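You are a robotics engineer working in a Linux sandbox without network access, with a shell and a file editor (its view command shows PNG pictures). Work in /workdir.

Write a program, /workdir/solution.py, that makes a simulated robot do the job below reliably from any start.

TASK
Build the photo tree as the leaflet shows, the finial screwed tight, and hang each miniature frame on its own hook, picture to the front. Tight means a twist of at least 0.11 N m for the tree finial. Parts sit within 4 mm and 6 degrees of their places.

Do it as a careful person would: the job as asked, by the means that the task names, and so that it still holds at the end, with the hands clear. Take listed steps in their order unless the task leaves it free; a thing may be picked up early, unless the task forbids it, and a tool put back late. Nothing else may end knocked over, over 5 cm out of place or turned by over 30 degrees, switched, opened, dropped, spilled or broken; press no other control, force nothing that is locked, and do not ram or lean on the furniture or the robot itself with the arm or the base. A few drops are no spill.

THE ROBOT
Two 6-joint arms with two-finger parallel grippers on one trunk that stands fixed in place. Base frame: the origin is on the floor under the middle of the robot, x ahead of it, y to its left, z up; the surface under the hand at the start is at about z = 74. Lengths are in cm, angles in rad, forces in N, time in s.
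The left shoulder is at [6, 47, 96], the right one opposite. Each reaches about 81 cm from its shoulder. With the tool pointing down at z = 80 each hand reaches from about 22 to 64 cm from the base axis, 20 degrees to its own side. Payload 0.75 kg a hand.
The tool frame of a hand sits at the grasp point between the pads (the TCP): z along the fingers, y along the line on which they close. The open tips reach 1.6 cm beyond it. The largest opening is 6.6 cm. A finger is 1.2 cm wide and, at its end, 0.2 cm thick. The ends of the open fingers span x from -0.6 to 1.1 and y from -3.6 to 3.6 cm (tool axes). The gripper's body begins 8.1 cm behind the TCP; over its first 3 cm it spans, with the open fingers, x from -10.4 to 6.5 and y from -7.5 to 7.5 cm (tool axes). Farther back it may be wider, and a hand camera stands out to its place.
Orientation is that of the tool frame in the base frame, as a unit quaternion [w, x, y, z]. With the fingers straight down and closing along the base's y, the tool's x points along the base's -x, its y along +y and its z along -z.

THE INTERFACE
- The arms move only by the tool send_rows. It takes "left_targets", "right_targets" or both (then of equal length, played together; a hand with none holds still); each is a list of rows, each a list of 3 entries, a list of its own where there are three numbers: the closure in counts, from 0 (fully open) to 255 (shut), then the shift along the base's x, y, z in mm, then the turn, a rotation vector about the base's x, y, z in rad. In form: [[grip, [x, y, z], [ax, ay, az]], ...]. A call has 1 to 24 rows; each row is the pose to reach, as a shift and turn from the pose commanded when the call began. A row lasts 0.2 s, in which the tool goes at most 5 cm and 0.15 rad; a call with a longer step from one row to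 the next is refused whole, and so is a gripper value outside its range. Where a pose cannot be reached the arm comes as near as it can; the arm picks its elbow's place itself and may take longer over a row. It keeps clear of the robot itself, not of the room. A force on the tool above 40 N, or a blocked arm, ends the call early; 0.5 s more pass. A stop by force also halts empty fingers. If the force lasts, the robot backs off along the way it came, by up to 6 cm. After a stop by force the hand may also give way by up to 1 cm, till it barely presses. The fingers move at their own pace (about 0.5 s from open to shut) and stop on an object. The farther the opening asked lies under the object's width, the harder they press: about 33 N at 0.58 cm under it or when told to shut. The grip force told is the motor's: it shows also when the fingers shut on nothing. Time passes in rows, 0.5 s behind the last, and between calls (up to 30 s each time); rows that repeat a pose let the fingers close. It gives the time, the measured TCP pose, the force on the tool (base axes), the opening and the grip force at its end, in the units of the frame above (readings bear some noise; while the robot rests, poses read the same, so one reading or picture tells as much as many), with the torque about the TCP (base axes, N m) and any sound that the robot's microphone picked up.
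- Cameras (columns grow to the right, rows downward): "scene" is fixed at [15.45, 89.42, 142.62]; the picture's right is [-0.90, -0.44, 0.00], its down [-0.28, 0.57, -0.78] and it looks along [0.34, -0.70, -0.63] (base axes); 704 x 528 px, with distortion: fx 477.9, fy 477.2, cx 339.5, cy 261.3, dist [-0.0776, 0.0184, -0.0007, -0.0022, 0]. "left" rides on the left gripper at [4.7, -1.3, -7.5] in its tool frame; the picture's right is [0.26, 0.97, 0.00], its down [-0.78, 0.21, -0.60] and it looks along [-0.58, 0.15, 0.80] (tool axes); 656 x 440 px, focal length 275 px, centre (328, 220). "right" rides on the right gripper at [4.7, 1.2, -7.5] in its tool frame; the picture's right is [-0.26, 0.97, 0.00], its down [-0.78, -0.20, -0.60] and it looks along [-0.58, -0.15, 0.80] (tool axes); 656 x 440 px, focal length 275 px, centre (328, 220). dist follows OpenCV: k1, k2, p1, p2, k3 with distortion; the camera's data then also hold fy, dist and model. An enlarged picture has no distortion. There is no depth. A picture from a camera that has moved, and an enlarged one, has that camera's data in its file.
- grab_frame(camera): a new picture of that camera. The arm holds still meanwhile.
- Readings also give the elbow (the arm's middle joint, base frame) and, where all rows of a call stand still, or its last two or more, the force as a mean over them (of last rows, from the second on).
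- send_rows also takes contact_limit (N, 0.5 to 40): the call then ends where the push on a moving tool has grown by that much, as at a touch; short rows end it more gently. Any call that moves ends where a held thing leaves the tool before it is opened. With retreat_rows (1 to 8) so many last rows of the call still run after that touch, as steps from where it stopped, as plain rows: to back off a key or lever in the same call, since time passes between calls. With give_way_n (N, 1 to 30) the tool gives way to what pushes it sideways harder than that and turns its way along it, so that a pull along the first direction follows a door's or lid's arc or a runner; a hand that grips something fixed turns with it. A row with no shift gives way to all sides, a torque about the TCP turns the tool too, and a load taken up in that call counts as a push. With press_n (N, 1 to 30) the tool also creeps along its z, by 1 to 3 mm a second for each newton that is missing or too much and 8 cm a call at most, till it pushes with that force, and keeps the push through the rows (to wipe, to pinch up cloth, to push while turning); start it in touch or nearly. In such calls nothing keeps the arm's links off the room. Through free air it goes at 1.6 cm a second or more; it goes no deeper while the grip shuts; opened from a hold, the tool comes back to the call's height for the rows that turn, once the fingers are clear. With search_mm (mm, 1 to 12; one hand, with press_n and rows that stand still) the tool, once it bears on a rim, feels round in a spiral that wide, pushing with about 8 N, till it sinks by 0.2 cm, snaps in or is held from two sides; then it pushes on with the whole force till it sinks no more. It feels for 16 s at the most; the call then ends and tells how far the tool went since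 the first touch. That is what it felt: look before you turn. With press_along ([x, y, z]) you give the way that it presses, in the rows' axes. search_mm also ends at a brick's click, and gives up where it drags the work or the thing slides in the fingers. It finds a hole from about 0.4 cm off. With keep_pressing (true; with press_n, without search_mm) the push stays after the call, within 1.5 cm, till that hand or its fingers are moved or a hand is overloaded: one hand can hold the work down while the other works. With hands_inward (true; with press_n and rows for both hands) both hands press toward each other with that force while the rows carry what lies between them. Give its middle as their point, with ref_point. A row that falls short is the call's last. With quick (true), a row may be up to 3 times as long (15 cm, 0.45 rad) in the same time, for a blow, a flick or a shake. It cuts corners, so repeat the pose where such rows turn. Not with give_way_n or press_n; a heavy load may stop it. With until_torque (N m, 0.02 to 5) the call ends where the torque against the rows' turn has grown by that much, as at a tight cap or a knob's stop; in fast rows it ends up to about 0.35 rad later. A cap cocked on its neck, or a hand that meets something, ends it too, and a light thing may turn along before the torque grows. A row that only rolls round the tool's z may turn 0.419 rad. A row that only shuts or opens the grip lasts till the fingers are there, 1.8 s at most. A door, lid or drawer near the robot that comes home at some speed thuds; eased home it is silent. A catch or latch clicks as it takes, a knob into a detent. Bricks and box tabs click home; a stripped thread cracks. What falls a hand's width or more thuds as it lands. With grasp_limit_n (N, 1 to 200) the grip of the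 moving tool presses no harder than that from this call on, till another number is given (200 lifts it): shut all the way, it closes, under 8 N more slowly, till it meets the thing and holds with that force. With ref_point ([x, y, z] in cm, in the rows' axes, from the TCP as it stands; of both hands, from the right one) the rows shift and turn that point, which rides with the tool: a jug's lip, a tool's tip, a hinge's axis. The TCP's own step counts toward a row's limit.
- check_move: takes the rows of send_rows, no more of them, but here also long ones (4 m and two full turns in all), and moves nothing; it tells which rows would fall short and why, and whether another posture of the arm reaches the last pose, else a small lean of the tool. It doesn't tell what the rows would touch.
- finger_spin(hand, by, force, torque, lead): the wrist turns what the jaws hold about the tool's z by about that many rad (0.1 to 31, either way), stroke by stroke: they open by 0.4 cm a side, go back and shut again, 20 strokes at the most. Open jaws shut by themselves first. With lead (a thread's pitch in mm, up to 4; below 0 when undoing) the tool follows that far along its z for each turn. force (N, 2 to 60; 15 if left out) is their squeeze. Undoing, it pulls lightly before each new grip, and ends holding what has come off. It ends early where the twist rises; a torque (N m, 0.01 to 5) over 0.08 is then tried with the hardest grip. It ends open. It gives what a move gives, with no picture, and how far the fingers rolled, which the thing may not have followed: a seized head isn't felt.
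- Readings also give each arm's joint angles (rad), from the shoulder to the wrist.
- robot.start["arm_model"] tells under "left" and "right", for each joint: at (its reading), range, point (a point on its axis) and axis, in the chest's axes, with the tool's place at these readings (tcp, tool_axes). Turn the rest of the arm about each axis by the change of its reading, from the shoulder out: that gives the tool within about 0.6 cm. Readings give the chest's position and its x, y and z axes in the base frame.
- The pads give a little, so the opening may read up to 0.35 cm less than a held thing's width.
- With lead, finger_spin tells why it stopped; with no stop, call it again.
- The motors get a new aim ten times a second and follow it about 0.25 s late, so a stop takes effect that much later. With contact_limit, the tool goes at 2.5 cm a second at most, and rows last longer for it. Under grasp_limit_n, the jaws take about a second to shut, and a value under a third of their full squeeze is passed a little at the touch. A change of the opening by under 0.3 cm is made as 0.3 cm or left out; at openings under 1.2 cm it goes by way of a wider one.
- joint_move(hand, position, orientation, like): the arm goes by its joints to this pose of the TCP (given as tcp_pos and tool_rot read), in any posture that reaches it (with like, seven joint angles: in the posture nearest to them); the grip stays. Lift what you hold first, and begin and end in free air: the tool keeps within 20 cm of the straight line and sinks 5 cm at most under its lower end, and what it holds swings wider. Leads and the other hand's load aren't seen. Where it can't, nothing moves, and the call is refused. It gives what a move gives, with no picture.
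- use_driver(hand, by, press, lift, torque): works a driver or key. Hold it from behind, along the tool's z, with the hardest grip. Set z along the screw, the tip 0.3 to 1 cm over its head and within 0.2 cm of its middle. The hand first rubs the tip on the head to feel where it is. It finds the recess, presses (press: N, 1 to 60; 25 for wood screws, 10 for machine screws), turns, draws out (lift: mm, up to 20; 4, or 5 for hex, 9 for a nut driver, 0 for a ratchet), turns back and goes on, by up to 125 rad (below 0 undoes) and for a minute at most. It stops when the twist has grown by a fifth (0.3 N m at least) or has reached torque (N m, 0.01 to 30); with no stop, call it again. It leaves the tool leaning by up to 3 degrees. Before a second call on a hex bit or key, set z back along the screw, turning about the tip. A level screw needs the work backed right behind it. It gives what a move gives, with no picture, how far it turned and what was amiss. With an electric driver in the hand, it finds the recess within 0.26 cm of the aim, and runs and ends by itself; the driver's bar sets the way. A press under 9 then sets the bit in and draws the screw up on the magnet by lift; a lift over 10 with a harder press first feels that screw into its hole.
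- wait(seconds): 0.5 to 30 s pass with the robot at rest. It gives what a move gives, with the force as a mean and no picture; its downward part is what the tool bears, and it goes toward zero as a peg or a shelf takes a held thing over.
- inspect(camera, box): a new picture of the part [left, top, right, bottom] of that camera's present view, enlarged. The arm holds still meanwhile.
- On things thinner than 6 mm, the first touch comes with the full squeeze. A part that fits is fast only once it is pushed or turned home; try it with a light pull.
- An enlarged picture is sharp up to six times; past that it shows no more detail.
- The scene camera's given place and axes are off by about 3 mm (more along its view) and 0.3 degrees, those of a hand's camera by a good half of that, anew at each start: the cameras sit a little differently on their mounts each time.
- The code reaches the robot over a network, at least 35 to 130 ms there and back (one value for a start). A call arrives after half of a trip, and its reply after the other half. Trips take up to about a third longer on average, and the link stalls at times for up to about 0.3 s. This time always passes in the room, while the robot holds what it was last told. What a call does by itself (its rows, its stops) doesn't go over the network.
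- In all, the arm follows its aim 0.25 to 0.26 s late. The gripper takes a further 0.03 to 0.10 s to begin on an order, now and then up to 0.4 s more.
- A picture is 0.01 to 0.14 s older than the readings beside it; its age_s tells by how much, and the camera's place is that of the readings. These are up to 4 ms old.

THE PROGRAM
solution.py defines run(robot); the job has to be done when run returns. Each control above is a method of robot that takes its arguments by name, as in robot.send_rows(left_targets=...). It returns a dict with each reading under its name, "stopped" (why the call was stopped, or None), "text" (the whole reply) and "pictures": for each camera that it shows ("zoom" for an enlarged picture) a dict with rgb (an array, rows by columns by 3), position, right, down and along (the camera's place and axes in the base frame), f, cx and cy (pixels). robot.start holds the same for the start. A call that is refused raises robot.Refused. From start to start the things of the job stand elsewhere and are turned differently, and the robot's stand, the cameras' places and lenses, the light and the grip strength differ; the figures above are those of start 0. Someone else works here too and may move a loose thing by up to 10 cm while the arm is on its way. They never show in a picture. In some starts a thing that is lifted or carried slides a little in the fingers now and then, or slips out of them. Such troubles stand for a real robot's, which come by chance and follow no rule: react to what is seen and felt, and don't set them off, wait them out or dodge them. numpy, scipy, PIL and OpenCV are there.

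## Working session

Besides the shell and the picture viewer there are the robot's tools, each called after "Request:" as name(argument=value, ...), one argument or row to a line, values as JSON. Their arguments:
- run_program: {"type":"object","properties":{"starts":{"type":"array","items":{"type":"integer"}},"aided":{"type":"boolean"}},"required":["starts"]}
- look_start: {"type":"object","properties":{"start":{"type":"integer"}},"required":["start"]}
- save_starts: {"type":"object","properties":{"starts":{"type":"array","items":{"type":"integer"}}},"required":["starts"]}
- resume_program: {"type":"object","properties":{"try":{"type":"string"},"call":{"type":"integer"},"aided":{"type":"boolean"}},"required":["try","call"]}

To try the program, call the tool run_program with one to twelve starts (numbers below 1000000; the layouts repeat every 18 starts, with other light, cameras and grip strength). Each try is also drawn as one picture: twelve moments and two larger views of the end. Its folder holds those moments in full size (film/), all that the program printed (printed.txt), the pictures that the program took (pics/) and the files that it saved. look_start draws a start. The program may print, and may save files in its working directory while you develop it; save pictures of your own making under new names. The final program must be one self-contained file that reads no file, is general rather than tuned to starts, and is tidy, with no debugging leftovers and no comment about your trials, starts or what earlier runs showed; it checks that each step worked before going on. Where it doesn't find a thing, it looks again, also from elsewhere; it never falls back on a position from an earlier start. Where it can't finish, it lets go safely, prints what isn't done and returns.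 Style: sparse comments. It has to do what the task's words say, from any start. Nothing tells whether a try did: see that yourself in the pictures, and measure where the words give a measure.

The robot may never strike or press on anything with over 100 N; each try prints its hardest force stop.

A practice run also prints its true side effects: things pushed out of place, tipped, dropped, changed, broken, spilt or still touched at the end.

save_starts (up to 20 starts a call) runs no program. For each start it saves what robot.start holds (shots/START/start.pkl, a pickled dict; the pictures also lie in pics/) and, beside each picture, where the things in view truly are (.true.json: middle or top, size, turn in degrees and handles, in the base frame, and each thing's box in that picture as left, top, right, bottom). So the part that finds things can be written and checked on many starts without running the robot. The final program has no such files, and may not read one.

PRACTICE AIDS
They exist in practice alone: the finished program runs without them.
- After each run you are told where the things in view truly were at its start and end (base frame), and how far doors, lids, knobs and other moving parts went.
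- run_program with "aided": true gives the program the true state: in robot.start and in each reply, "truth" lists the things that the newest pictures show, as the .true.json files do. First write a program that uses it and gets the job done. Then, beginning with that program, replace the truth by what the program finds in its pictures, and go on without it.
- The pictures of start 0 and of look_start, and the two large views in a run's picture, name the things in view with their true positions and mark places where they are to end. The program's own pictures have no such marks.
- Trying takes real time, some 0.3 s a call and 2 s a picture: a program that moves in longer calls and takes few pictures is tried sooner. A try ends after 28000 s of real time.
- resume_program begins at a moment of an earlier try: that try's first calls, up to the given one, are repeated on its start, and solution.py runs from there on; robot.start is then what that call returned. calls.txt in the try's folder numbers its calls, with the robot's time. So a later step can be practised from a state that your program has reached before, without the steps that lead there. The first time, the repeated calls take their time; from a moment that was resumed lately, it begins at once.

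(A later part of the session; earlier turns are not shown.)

Request:
run_program(
  starts=[110,113,115,116,117,118,126,129,132,138,141,143],
)

```text
start 110: the program ran to its end; ended at 1402 s after 940 calls; force stops 0; side effects: none; picture: runs/053_start110/film.png
truly, at the start (base frame, cm): plain trunk piece middle [54.3, 17.1, 79.1], turned -95.0 degrees; long branch middle [48.8, 40.2, 76.2], turned -11.0 degrees; plain trunk piece middle [47.4, 17.7, 79.1], turned -95.0 degrees; middle branch middle [48.9, 30.2, 77.5], turned -5.0 degrees; threaded trunk piece middle [40.4, 18.3, 78.8], turned -95.0 degrees; short branch middle [55.1, 6.3, 75.7], turned -174.0 degrees; title plate middle [39.1, -37.4, 76.0], turned -101.0 degrees; red miniature frame middle [47.5, -39.0, 78.6], turned -101.0 degrees; blue miniature frame middle [57.4, -32.4, 78.6], turned -101.0 degrees; green miniature frame middle [45.9, -47.1, 78.6], turned -101.0 degrees; yellow miniature frame middle [55.8, -40.6, 78.6], turned -101.0 degrees; white miniature frame middle [54.3, -48.7, 78.6], turned -101.0 degrees; purple miniature frame middle [49.0, -30.8, 78.6], turned -101.0 degrees; tree finial middle [36.4, 22.9, 76.1], turned -116.0 degrees; miniature board middle [46.5, -38.8, 74.8], turned -101.0 degrees; tree foot middle [50.0, -8.0, 75.8], turned -90.0 degrees
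truly, at the end (base frame, cm): plain trunk piece middle [38.1, 7.3, 80.5], turned -72.0 degrees; long branch middle [37.3, 7.0, 84.0], turned -71.0 degrees; plain trunk piece middle [38.1, 7.3, 88.0], turned -71.0 degrees; middle branch middle [37.3, 7.1, 91.5], turned -73.0 degrees; threaded trunk piece middle [38.1, 7.3, 95.2], turned -71.0 degrees; short branch middle [37.3, 7.1, 99.0], turned -74.0 degrees; title plate middle [34.1, 6.1, 76.6], turned 109.0 degrees; blue miniature frame middle [41.4, -6.3, 81.5], turned -72.0 degrees; green miniature frame middle [33.9, 16.0, 89.0], turned -73.0 degrees; yellow miniature frame middle [39.8, -2.1, 89.0], turned -73.0 degrees; white miniature frame middle [35.4, 11.8, 96.5], turned -74.0 degrees; purple miniature frame middle [38.3, 2.2, 96.5], turned -74.0 degrees; tree finial middle [38.1, 7.3, 100.0], turned -175.0 degrees; miniature board middle [46.4, -39.2, 74.8], turned -100.0 degrees; branch board middle [44.7, 27.4, 75.4], turned -95.0 degrees; tree foot middle [38.1, 7.3, 75.8], turned -72.0 degrees
Recovering after 1 steps: stopped in row 9 (left hand): the held thing left the tool; the commanded pose is now the measured one
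Recovering after 7 steps: the plate has to be found again

start 113: the program ran to its end; ended at 1445 s after 1008 calls; force stops 0; side effects: none; picture: runs/053_start113/film.png
truly, at the start (base frame, cm): plain trunk piece middle [56.4, 26.9, 79.1], turned -85.0 degrees; long branch middle [44.4, 44.6, 77.5], turned 5.0 degrees; plain trunk piece middle [49.4, 26.4, 79.1], turned -85.0 degrees; middle branch middle [48.9, 39.0, 77.5], turned 5.0 degrees; threaded trunk piece middle [42.4, 25.8, 78.8], turned -85.0 degrees; short branch middle [65.3, 15.6, 75.7], turned 45.0 degrees; title plate middle [39.2, -31.8, 76.0], turned -93.0 degrees; red miniature frame middle [47.7, -32.2, 78.6], turned -93.0 degrees; blue miniature frame middle [56.5, -24.3, 78.6], turned -93.0 degrees; green miniature frame middle [47.3, -40.5, 78.6], turned -93.0 degrees; yellow miniature frame middle [56.2, -32.6, 78.6], turned -93.0 degrees; white miniature frame middle [55.8, -40.9, 78.6], turned -93.0 degrees; purple miniature frame middle [48.0, -23.9, 78.6], turned -93.0 degrees; tree finial middle [43.1, 33.4, 76.1], turned 168.0 degrees; miniature board middle [46.7, -32.1, 74.8], turned -93.0 degrees; tree leaflet middle [73.9, -25.6, 87.3], turned -92.0 degrees
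truly, at the end (base frame, cm): plain trunk piece middle [37.9, 8.1, 80.5], turned -69.0 degrees; long branch middle [37.1, 7.8, 84.0], turned -70.0 degrees; plain trunk piece middle [37.9, 8.1, 88.0], turned -65.0 degrees; middle branch middle [37.1, 7.8, 91.5], turned -69.0 degrees; threaded trunk piece middle [37.9, 8.1, 95.2], turned -67.0 degrees; short branch middle [37.1, 7.8, 99.0], turned -70.0 degrees; title plate middle [33.9, 6.8, 76.6], turned -70.0 degrees; red miniature frame middle [31.8, 20.8, 81.5], turned -70.0 degrees; blue miniature frame middle [41.6, -5.5, 81.5], turned -70.0 degrees; green miniature frame middle [33.4, 16.6, 89.0], turned -69.0 degrees; yellow miniature frame middle [40.2, -1.2, 89.0], turned -69.0 degrees; white miniature frame middle [34.9, 12.3, 96.5], turned -70.0 degrees; purple miniature frame middle [38.3, 3.0, 96.5], turned -70.0 degrees; tree finial middle [37.9, 8.1, 100.0], turned 63.0 degrees; branch board middle [45.1, 35.6, 75.4], turned -85.0 degrees; miniature board middle [47.0, -32.1, 74.8], turned -92.0 degrees

start 115: the program ran to its end; ended at 1563 s after 1128 calls; force stops 0; side effects: none; picture: runs/053_start115/film.png
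truly, at the start (base frame, cm): plain trunk piece middle [56.6, 27.5, 79.1], turned -84.0 degrees; long branch middle [45.3, 52.2, 75.0], turned 178.0 degrees; plain trunk piece middle [49.6, 26.8, 79.1], turned -84.0 degrees; middle branch middle [48.9, 39.4, 77.5], turned 6.0 degrees; threaded trunk piece middle [42.7, 26.1, 78.8], turned -84.0 degrees; short branch middle [61.1, 33.3, 76.3], turned 174.0 degrees; title plate middle [37.6, -29.5, 76.0], turned -93.0 degrees; red miniature frame middle [46.0, -29.9, 78.6], turned -93.0 degrees; blue miniature frame middle [55.0, -22.1, 78.6], turned -93.0 degrees; green miniature frame middle [45.6, -38.2, 78.6], turned -93.0 degrees; yellow miniature frame middle [54.5, -30.3, 78.6], turned -93.0 degrees; white miniature frame middle [54.1, -38.6, 78.6], turned -93.0 degrees; purple miniature frame middle [46.5, -21.6, 78.6], turned -93.0 degrees; tree finial middle [36.7, 24.3, 76.1], turned 51.0 degrees; miniature board middle [45.0, -29.8, 74.8], turned -93.0 degrees; tree foot middle [50.0, 2.0, 75.8], turned -90.0 degrees
truly, at the end (base frame, cm): plain trunk piece middle [38.3, 8.1, 88.0], turned -68.0 degrees; long branch middle [37.5, 7.8, 84.0], turned -70.0 degrees; plain trunk piece middle [38.3, 8.1, 80.5], turned -68.0 degrees; middle branch middle [37.4, 7.8, 91.5], turned -71.0 degrees; threaded trunk piece middle [38.3, 8.1, 95.2], turned -67.0 degrees; short branch middle [37.4, 7.8, 99.0], turned -70.0 degrees; title plate middle [34.4, 6.5, 76.6], turned -68.0 degrees; red miniature frame middle [32.2, 20.8, 81.5], turned -69.0 degrees; blue miniature frame middle [42.1, -5.4, 81.5], turned -69.0 degrees; green miniature frame middle [33.7, 16.6, 89.0], turned -68.0 degrees; yellow miniature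 frame middle [40.2, -1.2, 89.0], turned -69.0 degrees; white miniature frame middle [35.3, 12.4, 96.5], turned -70.0 degrees; purple miniature frame middle [38.7, 3.0, 96.5], turned -70.0 degrees; tree finial middle [38.3, 8.1, 100.0], turned 125.0 degrees; branch board middle [45.3, 35.9, 75.4], turned -85.0 degrees; miniature board middle [45.2, -29.6, 74.8], turned -93.0 degrees
Recovering after 8 steps: the finial has to be found again
Recovering after 8 steps: no way to handle the finial
Recovering after 8 steps: no way to handle the finial
Recovering after 8 steps: no way to handle the finial
Recovering after 8 steps: no way to handle the finial
Recovering after 8 steps: no way to handle the finial

start 116: the program ran to its end; ended at 1868 s after 1522 calls; force stops 0; side effects: none; picture: runs/053_start116/film.png
truly, at the start (base frame, cm): plain trunk piece middle [53.7, 27.2, 79.1], turned -84.0 degrees; long branch middle [41.2, 44.6, 77.5], turned 6.0 degrees; plain trunk piece middle [46.7, 26.5, 79.1], turned -84.0 degrees; middle branch middle [45.9, 39.1, 77.5], turned 6.0 degrees; threaded trunk piece middle [39.8, 25.7, 78.8], turned -84.0 degrees; short branch middle [62.5, 24.2, 75.7], turned 39.0 degrees; title plate middle [33.9, -22.7, 76.0], turned -101.0 degrees; red miniature frame middle [42.3, -24.3, 78.6], turned -101.0 degrees; blue miniature frame middle [52.1, -17.6, 78.6], turned -101.0 degrees; green miniature frame middle [40.8, -32.4, 78.6], turned -101.0 degrees; yellow miniature frame middle [50.6, -25.8, 78.6], turned -101.0 degrees; white miniature frame middle [49.1, -34.0, 78.6], turned -101.0 degrees; purple miniature frame middle [43.8, -16.1, 78.6], turned -101.0 degrees; tree finial middle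 [33.7, 33.9, 76.1], turned -176.0 degrees; tree foot middle [45.0, 7.0, 75.8], turned -90.0 degrees; miniature board middle [41.3, -24.1, 74.8], turned -101.0 degrees
truly, at the end (base frame, cm): plain trunk piece middle [38.0, 7.6, 88.1], turned -69.0 degrees; long branch middle [37.4, 7.9, 84.0], turned -69.0 degrees; plain trunk piece middle [38.3, 8.4, 80.6], turned -70.0 degrees; middle branch middle [36.9, 6.7, 91.4], turned -69.0 degrees; threaded trunk piece middle [37.3, 6.3, 95.3], turned -69.0 degrees; short branch middle [36.1, 5.3, 98.8], turned -72.0 degrees; title plate middle [34.6, 7.3, 76.6], turned -70.0 degrees; red miniature frame middle [32.0, 20.7, 82.3], turned -69.0 degrees; blue miniature frame middle [42.1, -5.4, 80.7], turned -68.0 degrees; green miniature frame middle [33.1, 15.1, 90.3], turned -69.0 degrees; yellow miniature frame middle [39.0, -2.6, 87.3], turned -66.0 degrees; white miniature frame middle [33.4, 9.4, 96.9], turned -69.0 degrees; purple miniature frame middle [36.4, 0.1, 95.2], turned -69.0 degrees; tree finial middle [36.9, 5.3, 99.9], turned 136.0 degrees; miniature board middle [41.4, -24.0, 74.8], turned -100.0 degrees; branch board middle [42.2, 35.5, 75.4], turned -84.0 degrees
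Recovering after 2 steps: stopped in row 9 (left hand): the held thing left the tool; the commanded pose is now the measured one
Recovering after 15 steps: the left arm cannot reach there
Recovering after 15 steps: the left arm cannot reach there
Recovering after 15 steps: the left arm cannot reach there
Recovering after 15 steps: the left arm cannot reach there
Recovering after 14 steps: the left arm cannot reach there
Recovering after 15 steps: the left arm cannot reach there
Recovering after 15 steps: the left arm cannot reach there
Recovering after 14 steps: the left arm cannot reach there
Recovering after 15 steps: the left arm cannot reach there
Recovering after 15 steps: the left arm cannot reach there
Not done: the tree does not stand square

start 117: the program ran to its end; ended at 1399 s after 965 calls; force stops 0; side effects: none; picture: runs/053_start117/film.png
truly, at the start (base frame, cm): plain trunk piece middle [54.8, 20.2, 79.1], turned -101.0 degrees; long branch middle [48.1, 40.5, 77.5], turned -11.0 degrees; plain trunk piece middle [47.9, 21.6, 79.1], turned -101.0 degrees; middle branch middle [50.9, 33.8, 77.5], turned -11.0 degrees; threaded trunk piece middle [41.1, 22.9, 78.8], turned -101.0 degrees; short branch middle [54.1, 27.1, 77.5], turned -11.0 degrees; title plate middle [36.6, -30.9, 76.0], turned -101.0 degrees; red miniature frame middle [45.0, -32.6, 78.6], turned -101.0 degrees; blue miniature frame middle [54.9, -26.1, 78.6], turned -101.0 degrees; green miniature frame middle [43.4, -40.7, 78.6], turned -101.0 degrees; yellow miniature frame middle [53.3, -34.2, 78.6], turned -101.0 degrees; white miniature frame middle [51.7, -42.4, 78.6], turned -101.0 degrees; purple miniature frame middle [46.6, -24.4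, 78.6], turned -101.0 degrees; tree finial middle [34.5, 24.9, 76.1], turned 93.0 degrees; miniature board middle [44.0, -32.4, 74.8], turned -101.0 degrees; tree foot middle [50.0, -3.0, 75.8], turned -90.0 degrees
truly, at the end (base frame, cm): plain trunk piece middle [38.2, 8.3, 80.5], turned -71.0 degrees; long branch middle [37.4, 8.0, 84.0], turned -72.0 degrees; plain trunk piece middle [38.2, 8.3, 88.0], turned -71.0 degrees; middle branch middle [37.3, 8.0, 91.5], turned -73.0 degrees; threaded trunk piece middle [38.2, 8.3, 95.2], turned -68.0 degrees; short branch middle [37.3, 8.0, 99.0], turned -71.0 degrees; title plate middle [34.2, 7.0, 76.6], turned -70.0 degrees; red miniature frame middle [32.5, 21.2, 81.5], turned -71.0 degrees; blue miniature frame middle [41.3, -5.4, 81.5], turned -72.0 degrees; green miniature frame middle [34.1, 17.0, 89.0], turned -73.0 degrees; yellow miniature frame middle [39.7, -1.1, 89.0], turned -73.0 degrees; white miniature frame middle [35.3, 12.6, 96.5], turned -71.0 degrees; purple miniature frame middle [38.5, 3.2, 96.5], turned -71.0 degrees; tree finial middle [38.2, 8.3, 100.0], turned -15.0 degrees; miniature board middle [43.7, -32.6, 74.8], turned -101.0 degrees; branch board middle [46.3, 31.6, 75.4], turned -101.0 degrees

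start 118: the program ran to its end; ended at 1383 s after 994 calls; force stops 0; side effects: none; picture: runs/053_start118/film.png
truly, at the start (base frame, cm): plain trunk piece middle [55.8, 28.4, 79.1], turned -94.0 degrees; long branch middle [46.2, 50.2, 76.3], turned -33.0 degrees; plain trunk piece middle [48.8, 28.9, 79.1], turned -94.0 degrees; middle branch middle [38.2, 34.8, 76.3], turned 175.0 degrees; threaded trunk piece middle [41.8, 29.5, 78.8], turned -94.0 degrees; short branch middle [57.3, 22.4, 75.7], turned 169.0 degrees; title plate middle [36.6, -31.4, 76.0], turned -95.0 degrees; red miniature frame middle [45.0, -32.2, 78.6], turned -95.0 degrees; blue miniature frame middle [54.2, -24.7, 78.6], turned -95.0 degrees; green miniature frame middle [44.3, -40.5, 78.6], turned -95.0 degrees; yellow miniature frame middle [53.5, -32.9, 78.6], turned -95.0 degrees; white miniature frame middle [52.8, -41.2, 78.6], turned -95.0 degrees; purple miniature frame middle [45.8, -23.9, 78.6], turned -95.0 degrees; tree finial middle [36.2, 21.6, 75.5], turned 67.0 degrees; miniature board middle [44.0, -32.1, 74.8], turned -95.0 degrees; tree foot middle [50.0, 2.0, 75.8], turned -90.0 degrees
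truly, at the end (base frame, cm): plain trunk piece middle [38.1, 8.0, 88.0], turned -66.0 degrees; long branch middle [37.3, 7.7, 84.0], turned -69.0 degrees; plain trunk piece middle [38.1, 8.1, 80.5], turned -67.0 degrees; middle branch middle [37.3, 7.7, 91.5], turned -68.0 degrees; threaded trunk piece middle [38.1, 8.0, 95.2], turned -65.0 degrees; short branch middle [37.2, 7.7, 99.0], turned -68.0 degrees; title plate middle [34.2, 6.5, 76.6], turned -67.0 degrees; red miniature frame middle [32.1, 20.7, 81.5], turned -70.0 degrees; blue miniature frame middle [41.9, -5.5, 81.5], turned -70.0 degrees; green miniature frame middle [33.3, 16.3, 89.0], turned -67.0 degrees; yellow miniature frame middle [40.5, -1.3, 89.0], turned -69.0 degrees; white miniature frame middle [35.1, 12.2, 96.5], turned -68.0 degrees; purple miniature frame middle [38.8, 2.9, 96.5], turned -68.0 degrees; tree finial middle [38.0, 8.0, 100.0], turned -134.0 degrees; branch board middle [46.1, 38.7, 75.4], turned -94.0 degrees; tree foot middle [38.1, 8.1, 75.8], turned -67.0 degrees

start 126: the program ran to its end; ended at 1482 s after 1006 calls; force stops 0; side effects: none; picture: runs/053_start126/film.png
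truly, at the start (base frame, cm): plain trunk piece middle [61.2, 31.0, 79.1], turned -88.0 degrees; long branch middle [37.6, 46.3, 76.3], turned 91.0 degrees; plain trunk piece middle [54.2, 30.8, 79.1], turned -88.0 degrees; middle branch middle [54.4, 43.5, 77.5], turned 2.0 degrees; threaded trunk piece middle [47.2, 30.6, 78.8], turned -88.0 degrees; short branch middle [71.1, 34.3, 75.7], turned 53.0 degrees; red miniature frame middle [52.6, -27.2, 78.6], turned -95.0 degrees; blue miniature frame middle [61.8, -19.7, 78.6], turned -95.0 degrees; green miniature frame middle [51.9, -35.5, 78.6], turned -95.0 degrees; yellow miniature frame middle [61.1, -28.0, 78.6], turned -95.0 degrees; white miniature frame middle [60.4, -36.2, 78.6], turned -95.0 degrees; purple miniature frame middle [53.3, -19.0, 78.6], turned -95.0 degrees; tree finial middle [41.6, 21.9, 75.6], turned 24.0 degrees; tree foot middle [55.0, 7.0, 75.8], turned -90.0 degrees; branch board middle [50.5, 40.2, 75.4], turned -88.0 degrees
truly, at the end (base frame, cm): plain trunk piece middle [38.0, 8.3, 80.5], turned -70.0 degrees; long branch middle [37.2, 8.0, 84.0], turned -70.0 degrees; plain trunk piece middle [38.0, 8.3, 88.0], turned -70.0 degrees; middle branch middle [37.2, 8.0, 91.5], turned -72.0 degrees; threaded trunk piece middle [38.0, 8.3, 95.2], turned -70.0 degrees; short branch middle [37.2, 8.0, 99.0], turned -73.0 degrees; title plate middle [34.1, 7.0, 76.6], turned -71.0 degrees; red miniature frame middle [32.2, 21.1, 81.5], turned -71.0 degrees; blue miniature frame middle [41.6, -5.3, 81.5], turned -70.0 degrees; green miniature frame middle [33.9, 16.9, 89.0], turned -72.0 degrees; yellow miniature frame middle [39.7, -1.2, 89.0], turned -72.0 degrees; white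 miniature frame middle [35.4, 12.7, 96.5], turned -73.0 degrees; purple miniature frame middle [38.2, 3.1, 96.5], turned -74.0 degrees; tree finial middle [38.0, 8.3, 100.0], turned 51.0 degrees; branch board middle [50.4, 40.3, 75.4], turned -88.0 degrees; tree foot middle [38.0, 8.4, 75.8], turned -70.0 degrees

start 129: the program ran to its end; ended at 1276 s after 910 calls; force stops 0; side effects: none; picture: runs/053_start129/film.png
truly, at the start (base frame, cm): plain trunk piece middle [53.3, 36.0, 79.1], turned -104.0 degrees; long branch middle [47.6, 56.6, 77.5], turned -14.0 degrees; plain trunk piece middle [46.5, 37.7, 79.1], turned -104.0 degrees; middle branch middle [50.0, 49.9, 77.5], turned -14.0 degrees; threaded trunk piece middle [39.7, 39.4, 78.8], turned -104.0 degrees; short branch middle [62.0, 38.9, 75.7], turned -20.0 degrees; title plate middle [37.0, -16.7, 76.0], turned -96.0 degrees; red miniature frame middle [45.5, -17.5, 78.6], turned -96.0 degrees; blue miniature frame middle [54.8, -10.2, 78.6], turned -96.0 degrees; green miniature frame middle [44.6, -25.8, 78.6], turned -96.0 degrees; yellow miniature frame middle [54.0, -18.4, 78.6], turned -96.0 degrees; white miniature frame middle [53.1, -26.7, 78.6], turned -96.0 degrees; purple miniature frame middle [46.4, -9.3, 78.6], turned -96.0 degrees; tree finial middle [35.4, 45.0, 76.1], turned -119.0 degrees; miniature board middle [44.5, -17.4, 74.8], turned -96.0 degrees; tree foot middle [50.0, 12.0, 75.8], turned -90.0 degrees
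truly, at the end (base frame, cm): plain trunk piece middle [39.3, 12.3, 80.5], turned -64.0 degrees; long branch middle [38.5, 11.9, 84.0], turned -64.0 degrees; plain trunk piece middle [39.3, 12.3, 88.0], turned -62.0 degrees; middle branch middle [38.5, 11.9, 91.5], turned -62.0 degrees; threaded trunk piece middle [39.3, 12.3, 95.2], turned -59.0 degrees; short branch middle [38.5, 11.9, 99.0], turned -63.0 degrees; title plate middle [35.5, 10.4, 76.6], turned -63.0 degrees; red miniature frame middle [32.5, 24.6, 81.5], turned -66.0 degrees; blue miniature frame middle [44.3, -0.8, 81.5], turned -64.0 degrees; green miniature frame middle [33.7, 20.1, 89.0], turned -63.0 degrees; yellow miniature frame middle [42.6, 3.3, 89.0], turned -62.0 degrees; white miniature frame middle [35.7, 16.2, 96.5], turned -64.0 degrees; purple miniature frame middle [40.3, 7.2, 96.5], turned -63.0 degrees; tree finial middle [39.3, 12.3, 100.0], turned -118.0 degrees; branch board middle [45.4, 47.8, 75.4], turned -104.0 degrees; tree foot middle [39.3, 12.3, 75.8], turned -64.0 degrees
Recovering after 6 steps: the short has to be found again

start 132: the program ran to its end; ended at 1410 s after 980 calls; force stops 0; side effects: none; picture: runs/053_start132/film.png
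truly, at the start (base frame, cm): plain trunk piece middle [62.6, 17.3, 79.1], turned -94.0 degrees; long branch middle [53.5, 36.6, 77.5], turned -4.0 degrees; plain trunk piece middle [55.6, 17.8, 79.1], turned -94.0 degrees; middle branch middle [57.0, 30.3, 77.5], turned -4.0 degrees; threaded trunk piece middle [48.6, 18.3, 78.8], turned -94.0 degrees; short branch middle [68.7, 11.5, 75.7], turned 97.0 degrees; title plate middle [42.7, -35.6, 76.0], turned -87.0 degrees; red miniature frame middle [51.2, -35.2, 78.6], turned -87.0 degrees; blue miniature frame middle [59.3, -26.5, 78.6], turned -87.0 degrees; green miniature frame middle [51.6, -43.5, 78.6], turned -87.0 degrees; yellow miniature frame middle [59.7, -34.8, 78.6], turned -87.0 degrees; white miniature frame middle [60.0, -43.1, 78.6], turned -87.0 degrees; purple miniature frame middle [50.8, -26.9, 78.6], turned -87.0 degrees; tree finial middle [39.8, 19.7, 76.1], turned 14.0 degrees; miniature board middle [50.2, -35.3, 74.8], turned -87.0 degrees; tree foot middle [55.0, -3.0, 75.8], turned -90.0 degrees
truly, at the end (base frame, cm): plain trunk piece middle [36.6, 7.6, 80.5], turned -70.0 degrees; long branch middle [35.8, 7.3, 84.0], turned -70.0 degrees; plain trunk piece middle [36.6, 7.6, 88.0], turned -66.0 degrees; middle branch middle [35.8, 7.3, 91.5], turned -70.0 degrees; threaded trunk piece middle [36.6, 7.6, 95.2], turned -67.0 degrees; short branch middle [35.8, 7.3, 99.0], turned -70.0 degrees; title plate middle [32.7, 6.3, 76.6], turned -70.0 degrees; red miniature frame middle [30.7, 20.3, 81.5], turned -70.0 degrees; blue miniature frame middle [40.1, -6.0, 81.5], turned -70.0 degrees; green miniature frame middle [32.0, 16.1, 89.0], turned -70.0 degrees; yellow miniature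 frame middle [38.6, -1.7, 89.0], turned -70.0 degrees; white miniature frame middle [33.7, 11.9, 96.5], turned -71.0 degrees; purple miniature frame middle [37.1, 2.5, 96.5], turned -71.0 degrees; tree finial middle [36.6, 7.6, 100.0], turned -123.0 degrees; miniature board middle [50.3, -35.4, 74.8], turned -87.0 degrees; tree foot middle [36.6, 7.6, 75.8], turned -70.0 degrees
Recovering after 0 steps: stopped in row 23 (right hand): the held thing left the tool; the commanded pose is now the measured one

start 138: the program ran to its end; ended at 1540 s after 1124 calls; force stops 0; side effects: none; picture: runs/053_start138/film.png
truly, at the start (base frame, cm): plain trunk piece middle [64.5, 28.4, 79.1], turned -89.0 degrees; long branch middle [40.0, 25.9, 76.3], turned -83.0 degrees; plain trunk piece middle [57.5, 28.3, 79.1], turned -89.0 degrees; middle branch middle [57.7, 40.9, 77.5], turned 1.0 degrees; threaded trunk piece middle [50.5, 28.1, 78.8], turned -89.0 degrees; short branch middle [71.4, 28.5, 75.7], turned -64.0 degrees; title plate middle [48.9, -27.1, 76.0], turned -92.0 degrees; red miniature frame middle [57.4, -27.4, 78.6], turned -92.0 degrees; blue miniature frame middle [66.3, -19.5, 78.6], turned -92.0 degrees; green miniature frame middle [57.1, -35.7, 78.6], turned -92.0 degrees; yellow miniature frame middle [65.9, -27.8, 78.6], turned -92.0 degrees; white miniature frame middle [65.6, -36.1, 78.6], turned -92.0 degrees; purple miniature frame middle [57.8, -19.1, 78.6], turned -92.0 degrees; tree finial middle [46.5, 33.6, 76.1], turned -36.0 degrees; tree foot middle [60.0, 7.0, 75.8], turned -90.0 degrees; branch board middle [53.8, 37.7, 75.4], turned -89.0 degrees
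truly, at the end (base frame, cm): plain trunk piece middle [41.2, 11.1, 80.5], turned -65.0 degrees; long branch middle [40.4, 10.7, 84.0], turned -67.0 degrees; plain trunk piece middle [41.2, 11.1, 88.0], turned -63.0 degrees; middle branch middle [40.4, 10.7, 91.5], turned -65.0 degrees; threaded trunk piece middle [41.2, 11.1, 95.2], turned -61.0 degrees; short branch middle [40.4, 10.7, 99.0], turned -64.0 degrees; title plate middle [37.4, 9.3, 76.6], turned -64.0 degrees; red miniature frame middle [34.7, 23.5, 81.5], turned -67.0 degrees; blue miniature frame middle [45.5, -2.3, 81.5], turned -67.0 degrees; green miniature frame middle [36.0, 19.1, 89.0], turned -65.0 degrees; yellow miniature frame middle [44.2, 2.0, 89.1], turned -64.0 degrees; white miniature frame middle [37.8, 15.0, 96.5], turned -64.0 degrees; purple miniature frame middle [42.2, 6.1, 96.5], turned -64.0 degrees; tree finial middle [41.2, 11.1, 100.0], turned -163.0 degrees; tree foot middle [41.2, 11.1, 75.8], turned -64.0 degrees; branch board middle [53.8, 37.7, 75.4], turned -89.0 degrees
Recovering after 0 steps: stopped in row 15 (left hand): the held thing left the tool; the commanded pose is now the measured one
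Recovering after 8 steps: the finial has to be found again
Recovering after 8 steps: stopped in row 9 (left hand): the held thing left the tool; the commanded pose is now the measured one

start 141: the program ran to its end; ended at 1343 s after 991 calls; force stops 1, the hardest at 47 N; side effects: none; picture: runs/053_start141/film.png
truly, at the start (base frame, cm): plain trunk piece middle [59.0, 14.1, 79.1], turned -94.0 degrees; long branch middle [44.8, 39.2, 75.7], turned 176.0 degrees; plain trunk piece middle [52.0, 14.6, 79.1], turned -94.0 degrees; middle branch middle [53.3, 27.1, 77.5], turned -4.0 degrees; threaded trunk piece middle [45.0, 15.0, 78.8], turned -94.0 degrees; short branch middle [67.9, 17.6, 75.7], turned -17.0 degrees; title plate middle [43.5, -39.3, 76.0], turned -102.0 degrees; red miniature frame middle [51.8, -41.2, 78.6], turned -102.0 degrees; blue miniature frame middle [61.9, -34.9, 78.6], turned -102.0 degrees; green miniature frame middle [50.0, -49.3, 78.6], turned -102.0 degrees; yellow miniature frame middle [60.1, -43.0, 78.6], turned -102.0 degrees; white miniature frame middle [58.3, -51.1, 78.6], turned -102.0 degrees; purple miniature frame middle [53.6, -33.1, 78.6], turned -102.0 degrees; tree finial middle [42.8, 20.1, 76.1], turned -117.0 degrees; tree foot middle [55.0, -8.0, 75.8], turned -90.0 degrees; miniature board middle [50.8, -41.0, 74.8], turned -102.0 degrees
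truly, at the end (base frame, cm): plain trunk piece middle [37.4, 5.1, 88.0], turned -73.0 degrees; long branch middle [36.6, 4.9, 84.0], turned -75.0 degrees; plain trunk piece middle [37.4, 5.1, 80.5], turned -73.0 degrees; middle branch middle [36.6, 4.8, 91.5], turned -76.0 degrees; threaded trunk piece middle [37.4, 5.0, 95.2], turned -73.0 degrees; short branch middle [36.5, 4.8, 99.0], turned -74.0 degrees; title plate middle [33.4, 4.0, 76.6], turned -73.0 degrees; red miniature frame middle [32.6, 18.3, 81.5], turned -75.0 degrees; blue miniature frame middle [39.8, -8.7, 81.5], turned -78.0 degrees; green miniature frame middle [33.6, 13.9, 89.0], turned -73.0 degrees; yellow miniature frame middle [38.4, -4.5, 89.0], turned -80.0 degrees; white miniature frame middle [34.7, 9.4, 96.5], turned -75.0 degrees; purple miniature frame middle [37.5, -0.1, 96.5], turned -74.0 degrees; tree finial middle [37.4, 5.0, 100.0], turned 175.0 degrees; miniature board middle [51.1, -40.9, 74.8], turned -102.0 degrees; branch board middle [49.1, 24.0, 75.4], turned -94.0 degrees

start 143: the program ran to its end; ended at 1659 s after 1202 calls; force stops 0; side effects: none; picture: runs/053_start143/film.png
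truly, at the start (base frame, cm): plain trunk piece middle [51.1, 26.0, 79.1], turned -95.0 degrees; long branch middle [31.0, 48.8, 76.3], turned -91.0 degrees; plain trunk piece middle [44.2, 26.7, 79.1], turned -95.0 degrees; middle branch middle [47.4, 48.5, 76.3], turned 116.0 degrees; threaded trunk piece middle [37.2, 27.4, 78.8], turned -95.0 degrees; short branch middle [49.9, 28.7, 76.2], turned 167.0 degrees; title plate middle [31.5, -27.0, 76.0], turned -90.0 degrees; red miniature frame middle [40.0, -27.0, 78.6], turned -90.0 degrees; blue miniature frame middle [48.5, -18.7, 78.6], turned -90.0 degrees; green miniature frame middle [39.9, -35.3, 78.6], turned -90.0 degrees; yellow miniature frame middle [48.5, -27.0, 78.6], turned -90.0 degrees; white miniature frame middle [48.4, -35.3, 78.6], turned -90.0 degrees; purple miniature frame middle [40.0, -18.7, 78.6], turned -90.0 degrees; tree finial middle [30.4, 26.6, 76.1], turned -48.0 degrees; tree foot middle [45.0, 7.0, 75.8], turned -90.0 degrees; miniature board middle [39.0, -27.0, 74.8], turned -90.0 degrees
truly, at the end (base frame, cm): plain trunk piece middle [36.6, 7.4, 88.0], turned -70.0 degrees; long branch middle [35.8, 7.1, 84.0], turned -70.0 degrees; plain trunk piece middle [36.6, 7.4, 80.5], turned -70.0 degrees; middle branch middle [35.8, 7.1, 91.5], turned -71.0 degrees; threaded trunk piece middle [36.6, 7.4, 95.2], turned -68.0 degrees; short branch middle [35.7, 7.1, 99.0], turned -71.0 degrees; title plate middle [32.6, 6.0, 76.6], turned -71.0 degrees; red miniature frame middle [30.9, 20.2, 81.5], turned -70.0 degrees; blue miniature frame middle [40.0, -6.3, 81.5], turned -70.0 degrees; green miniature frame middle [31.9, 15.8, 89.0], turned -69.0 degrees; yellow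 miniature frame middle [39.2, -1.8, 89.0], turned -73.0 degrees; white miniature frame middle [33.0, 11.4, 96.5], turned -71.0 degrees; purple miniature frame middle [36.8, 2.1, 96.5], turned -71.0 degrees; tree finial middle [36.6, 7.3, 100.0], turned 115.0 degrees; branch board middle [41.6, 36.5, 75.4], turned -95.0 degrees; miniature board middle [39.2, -27.1, 74.8], turned -90.0 degrees
```

```bash
cd /workdir; ls runs | tail -30; wc -l solution.py src/*.py
```

```text
050_start80
050_start81
050_start82
050_start83
050_start85
051_start83
052_start101
052_start102
052_start103
052_start104
052_start87
052_start88
052_start89
052_start90
052_start91
052_start93
052_start94
052_start96
053_start110
053_start113
053_start115
053_start116
053_start117
053_start118
053_start126
053_start129
053_start132
053_start138
053_start141
053_start143
  2557 solution.py
   140 src/a_geom.py
   147 src/b_models.py
    99 src/c_parts.py
    93 src/d_state.py
   197 src/e_vision.py
   123 src/e_wide.py
   314 src/f_arm.py
   253 src/g_site.py
   230 src/h_plan.py
   263 src/i_find.py
   742 src/j_job.py
  5158 total
```

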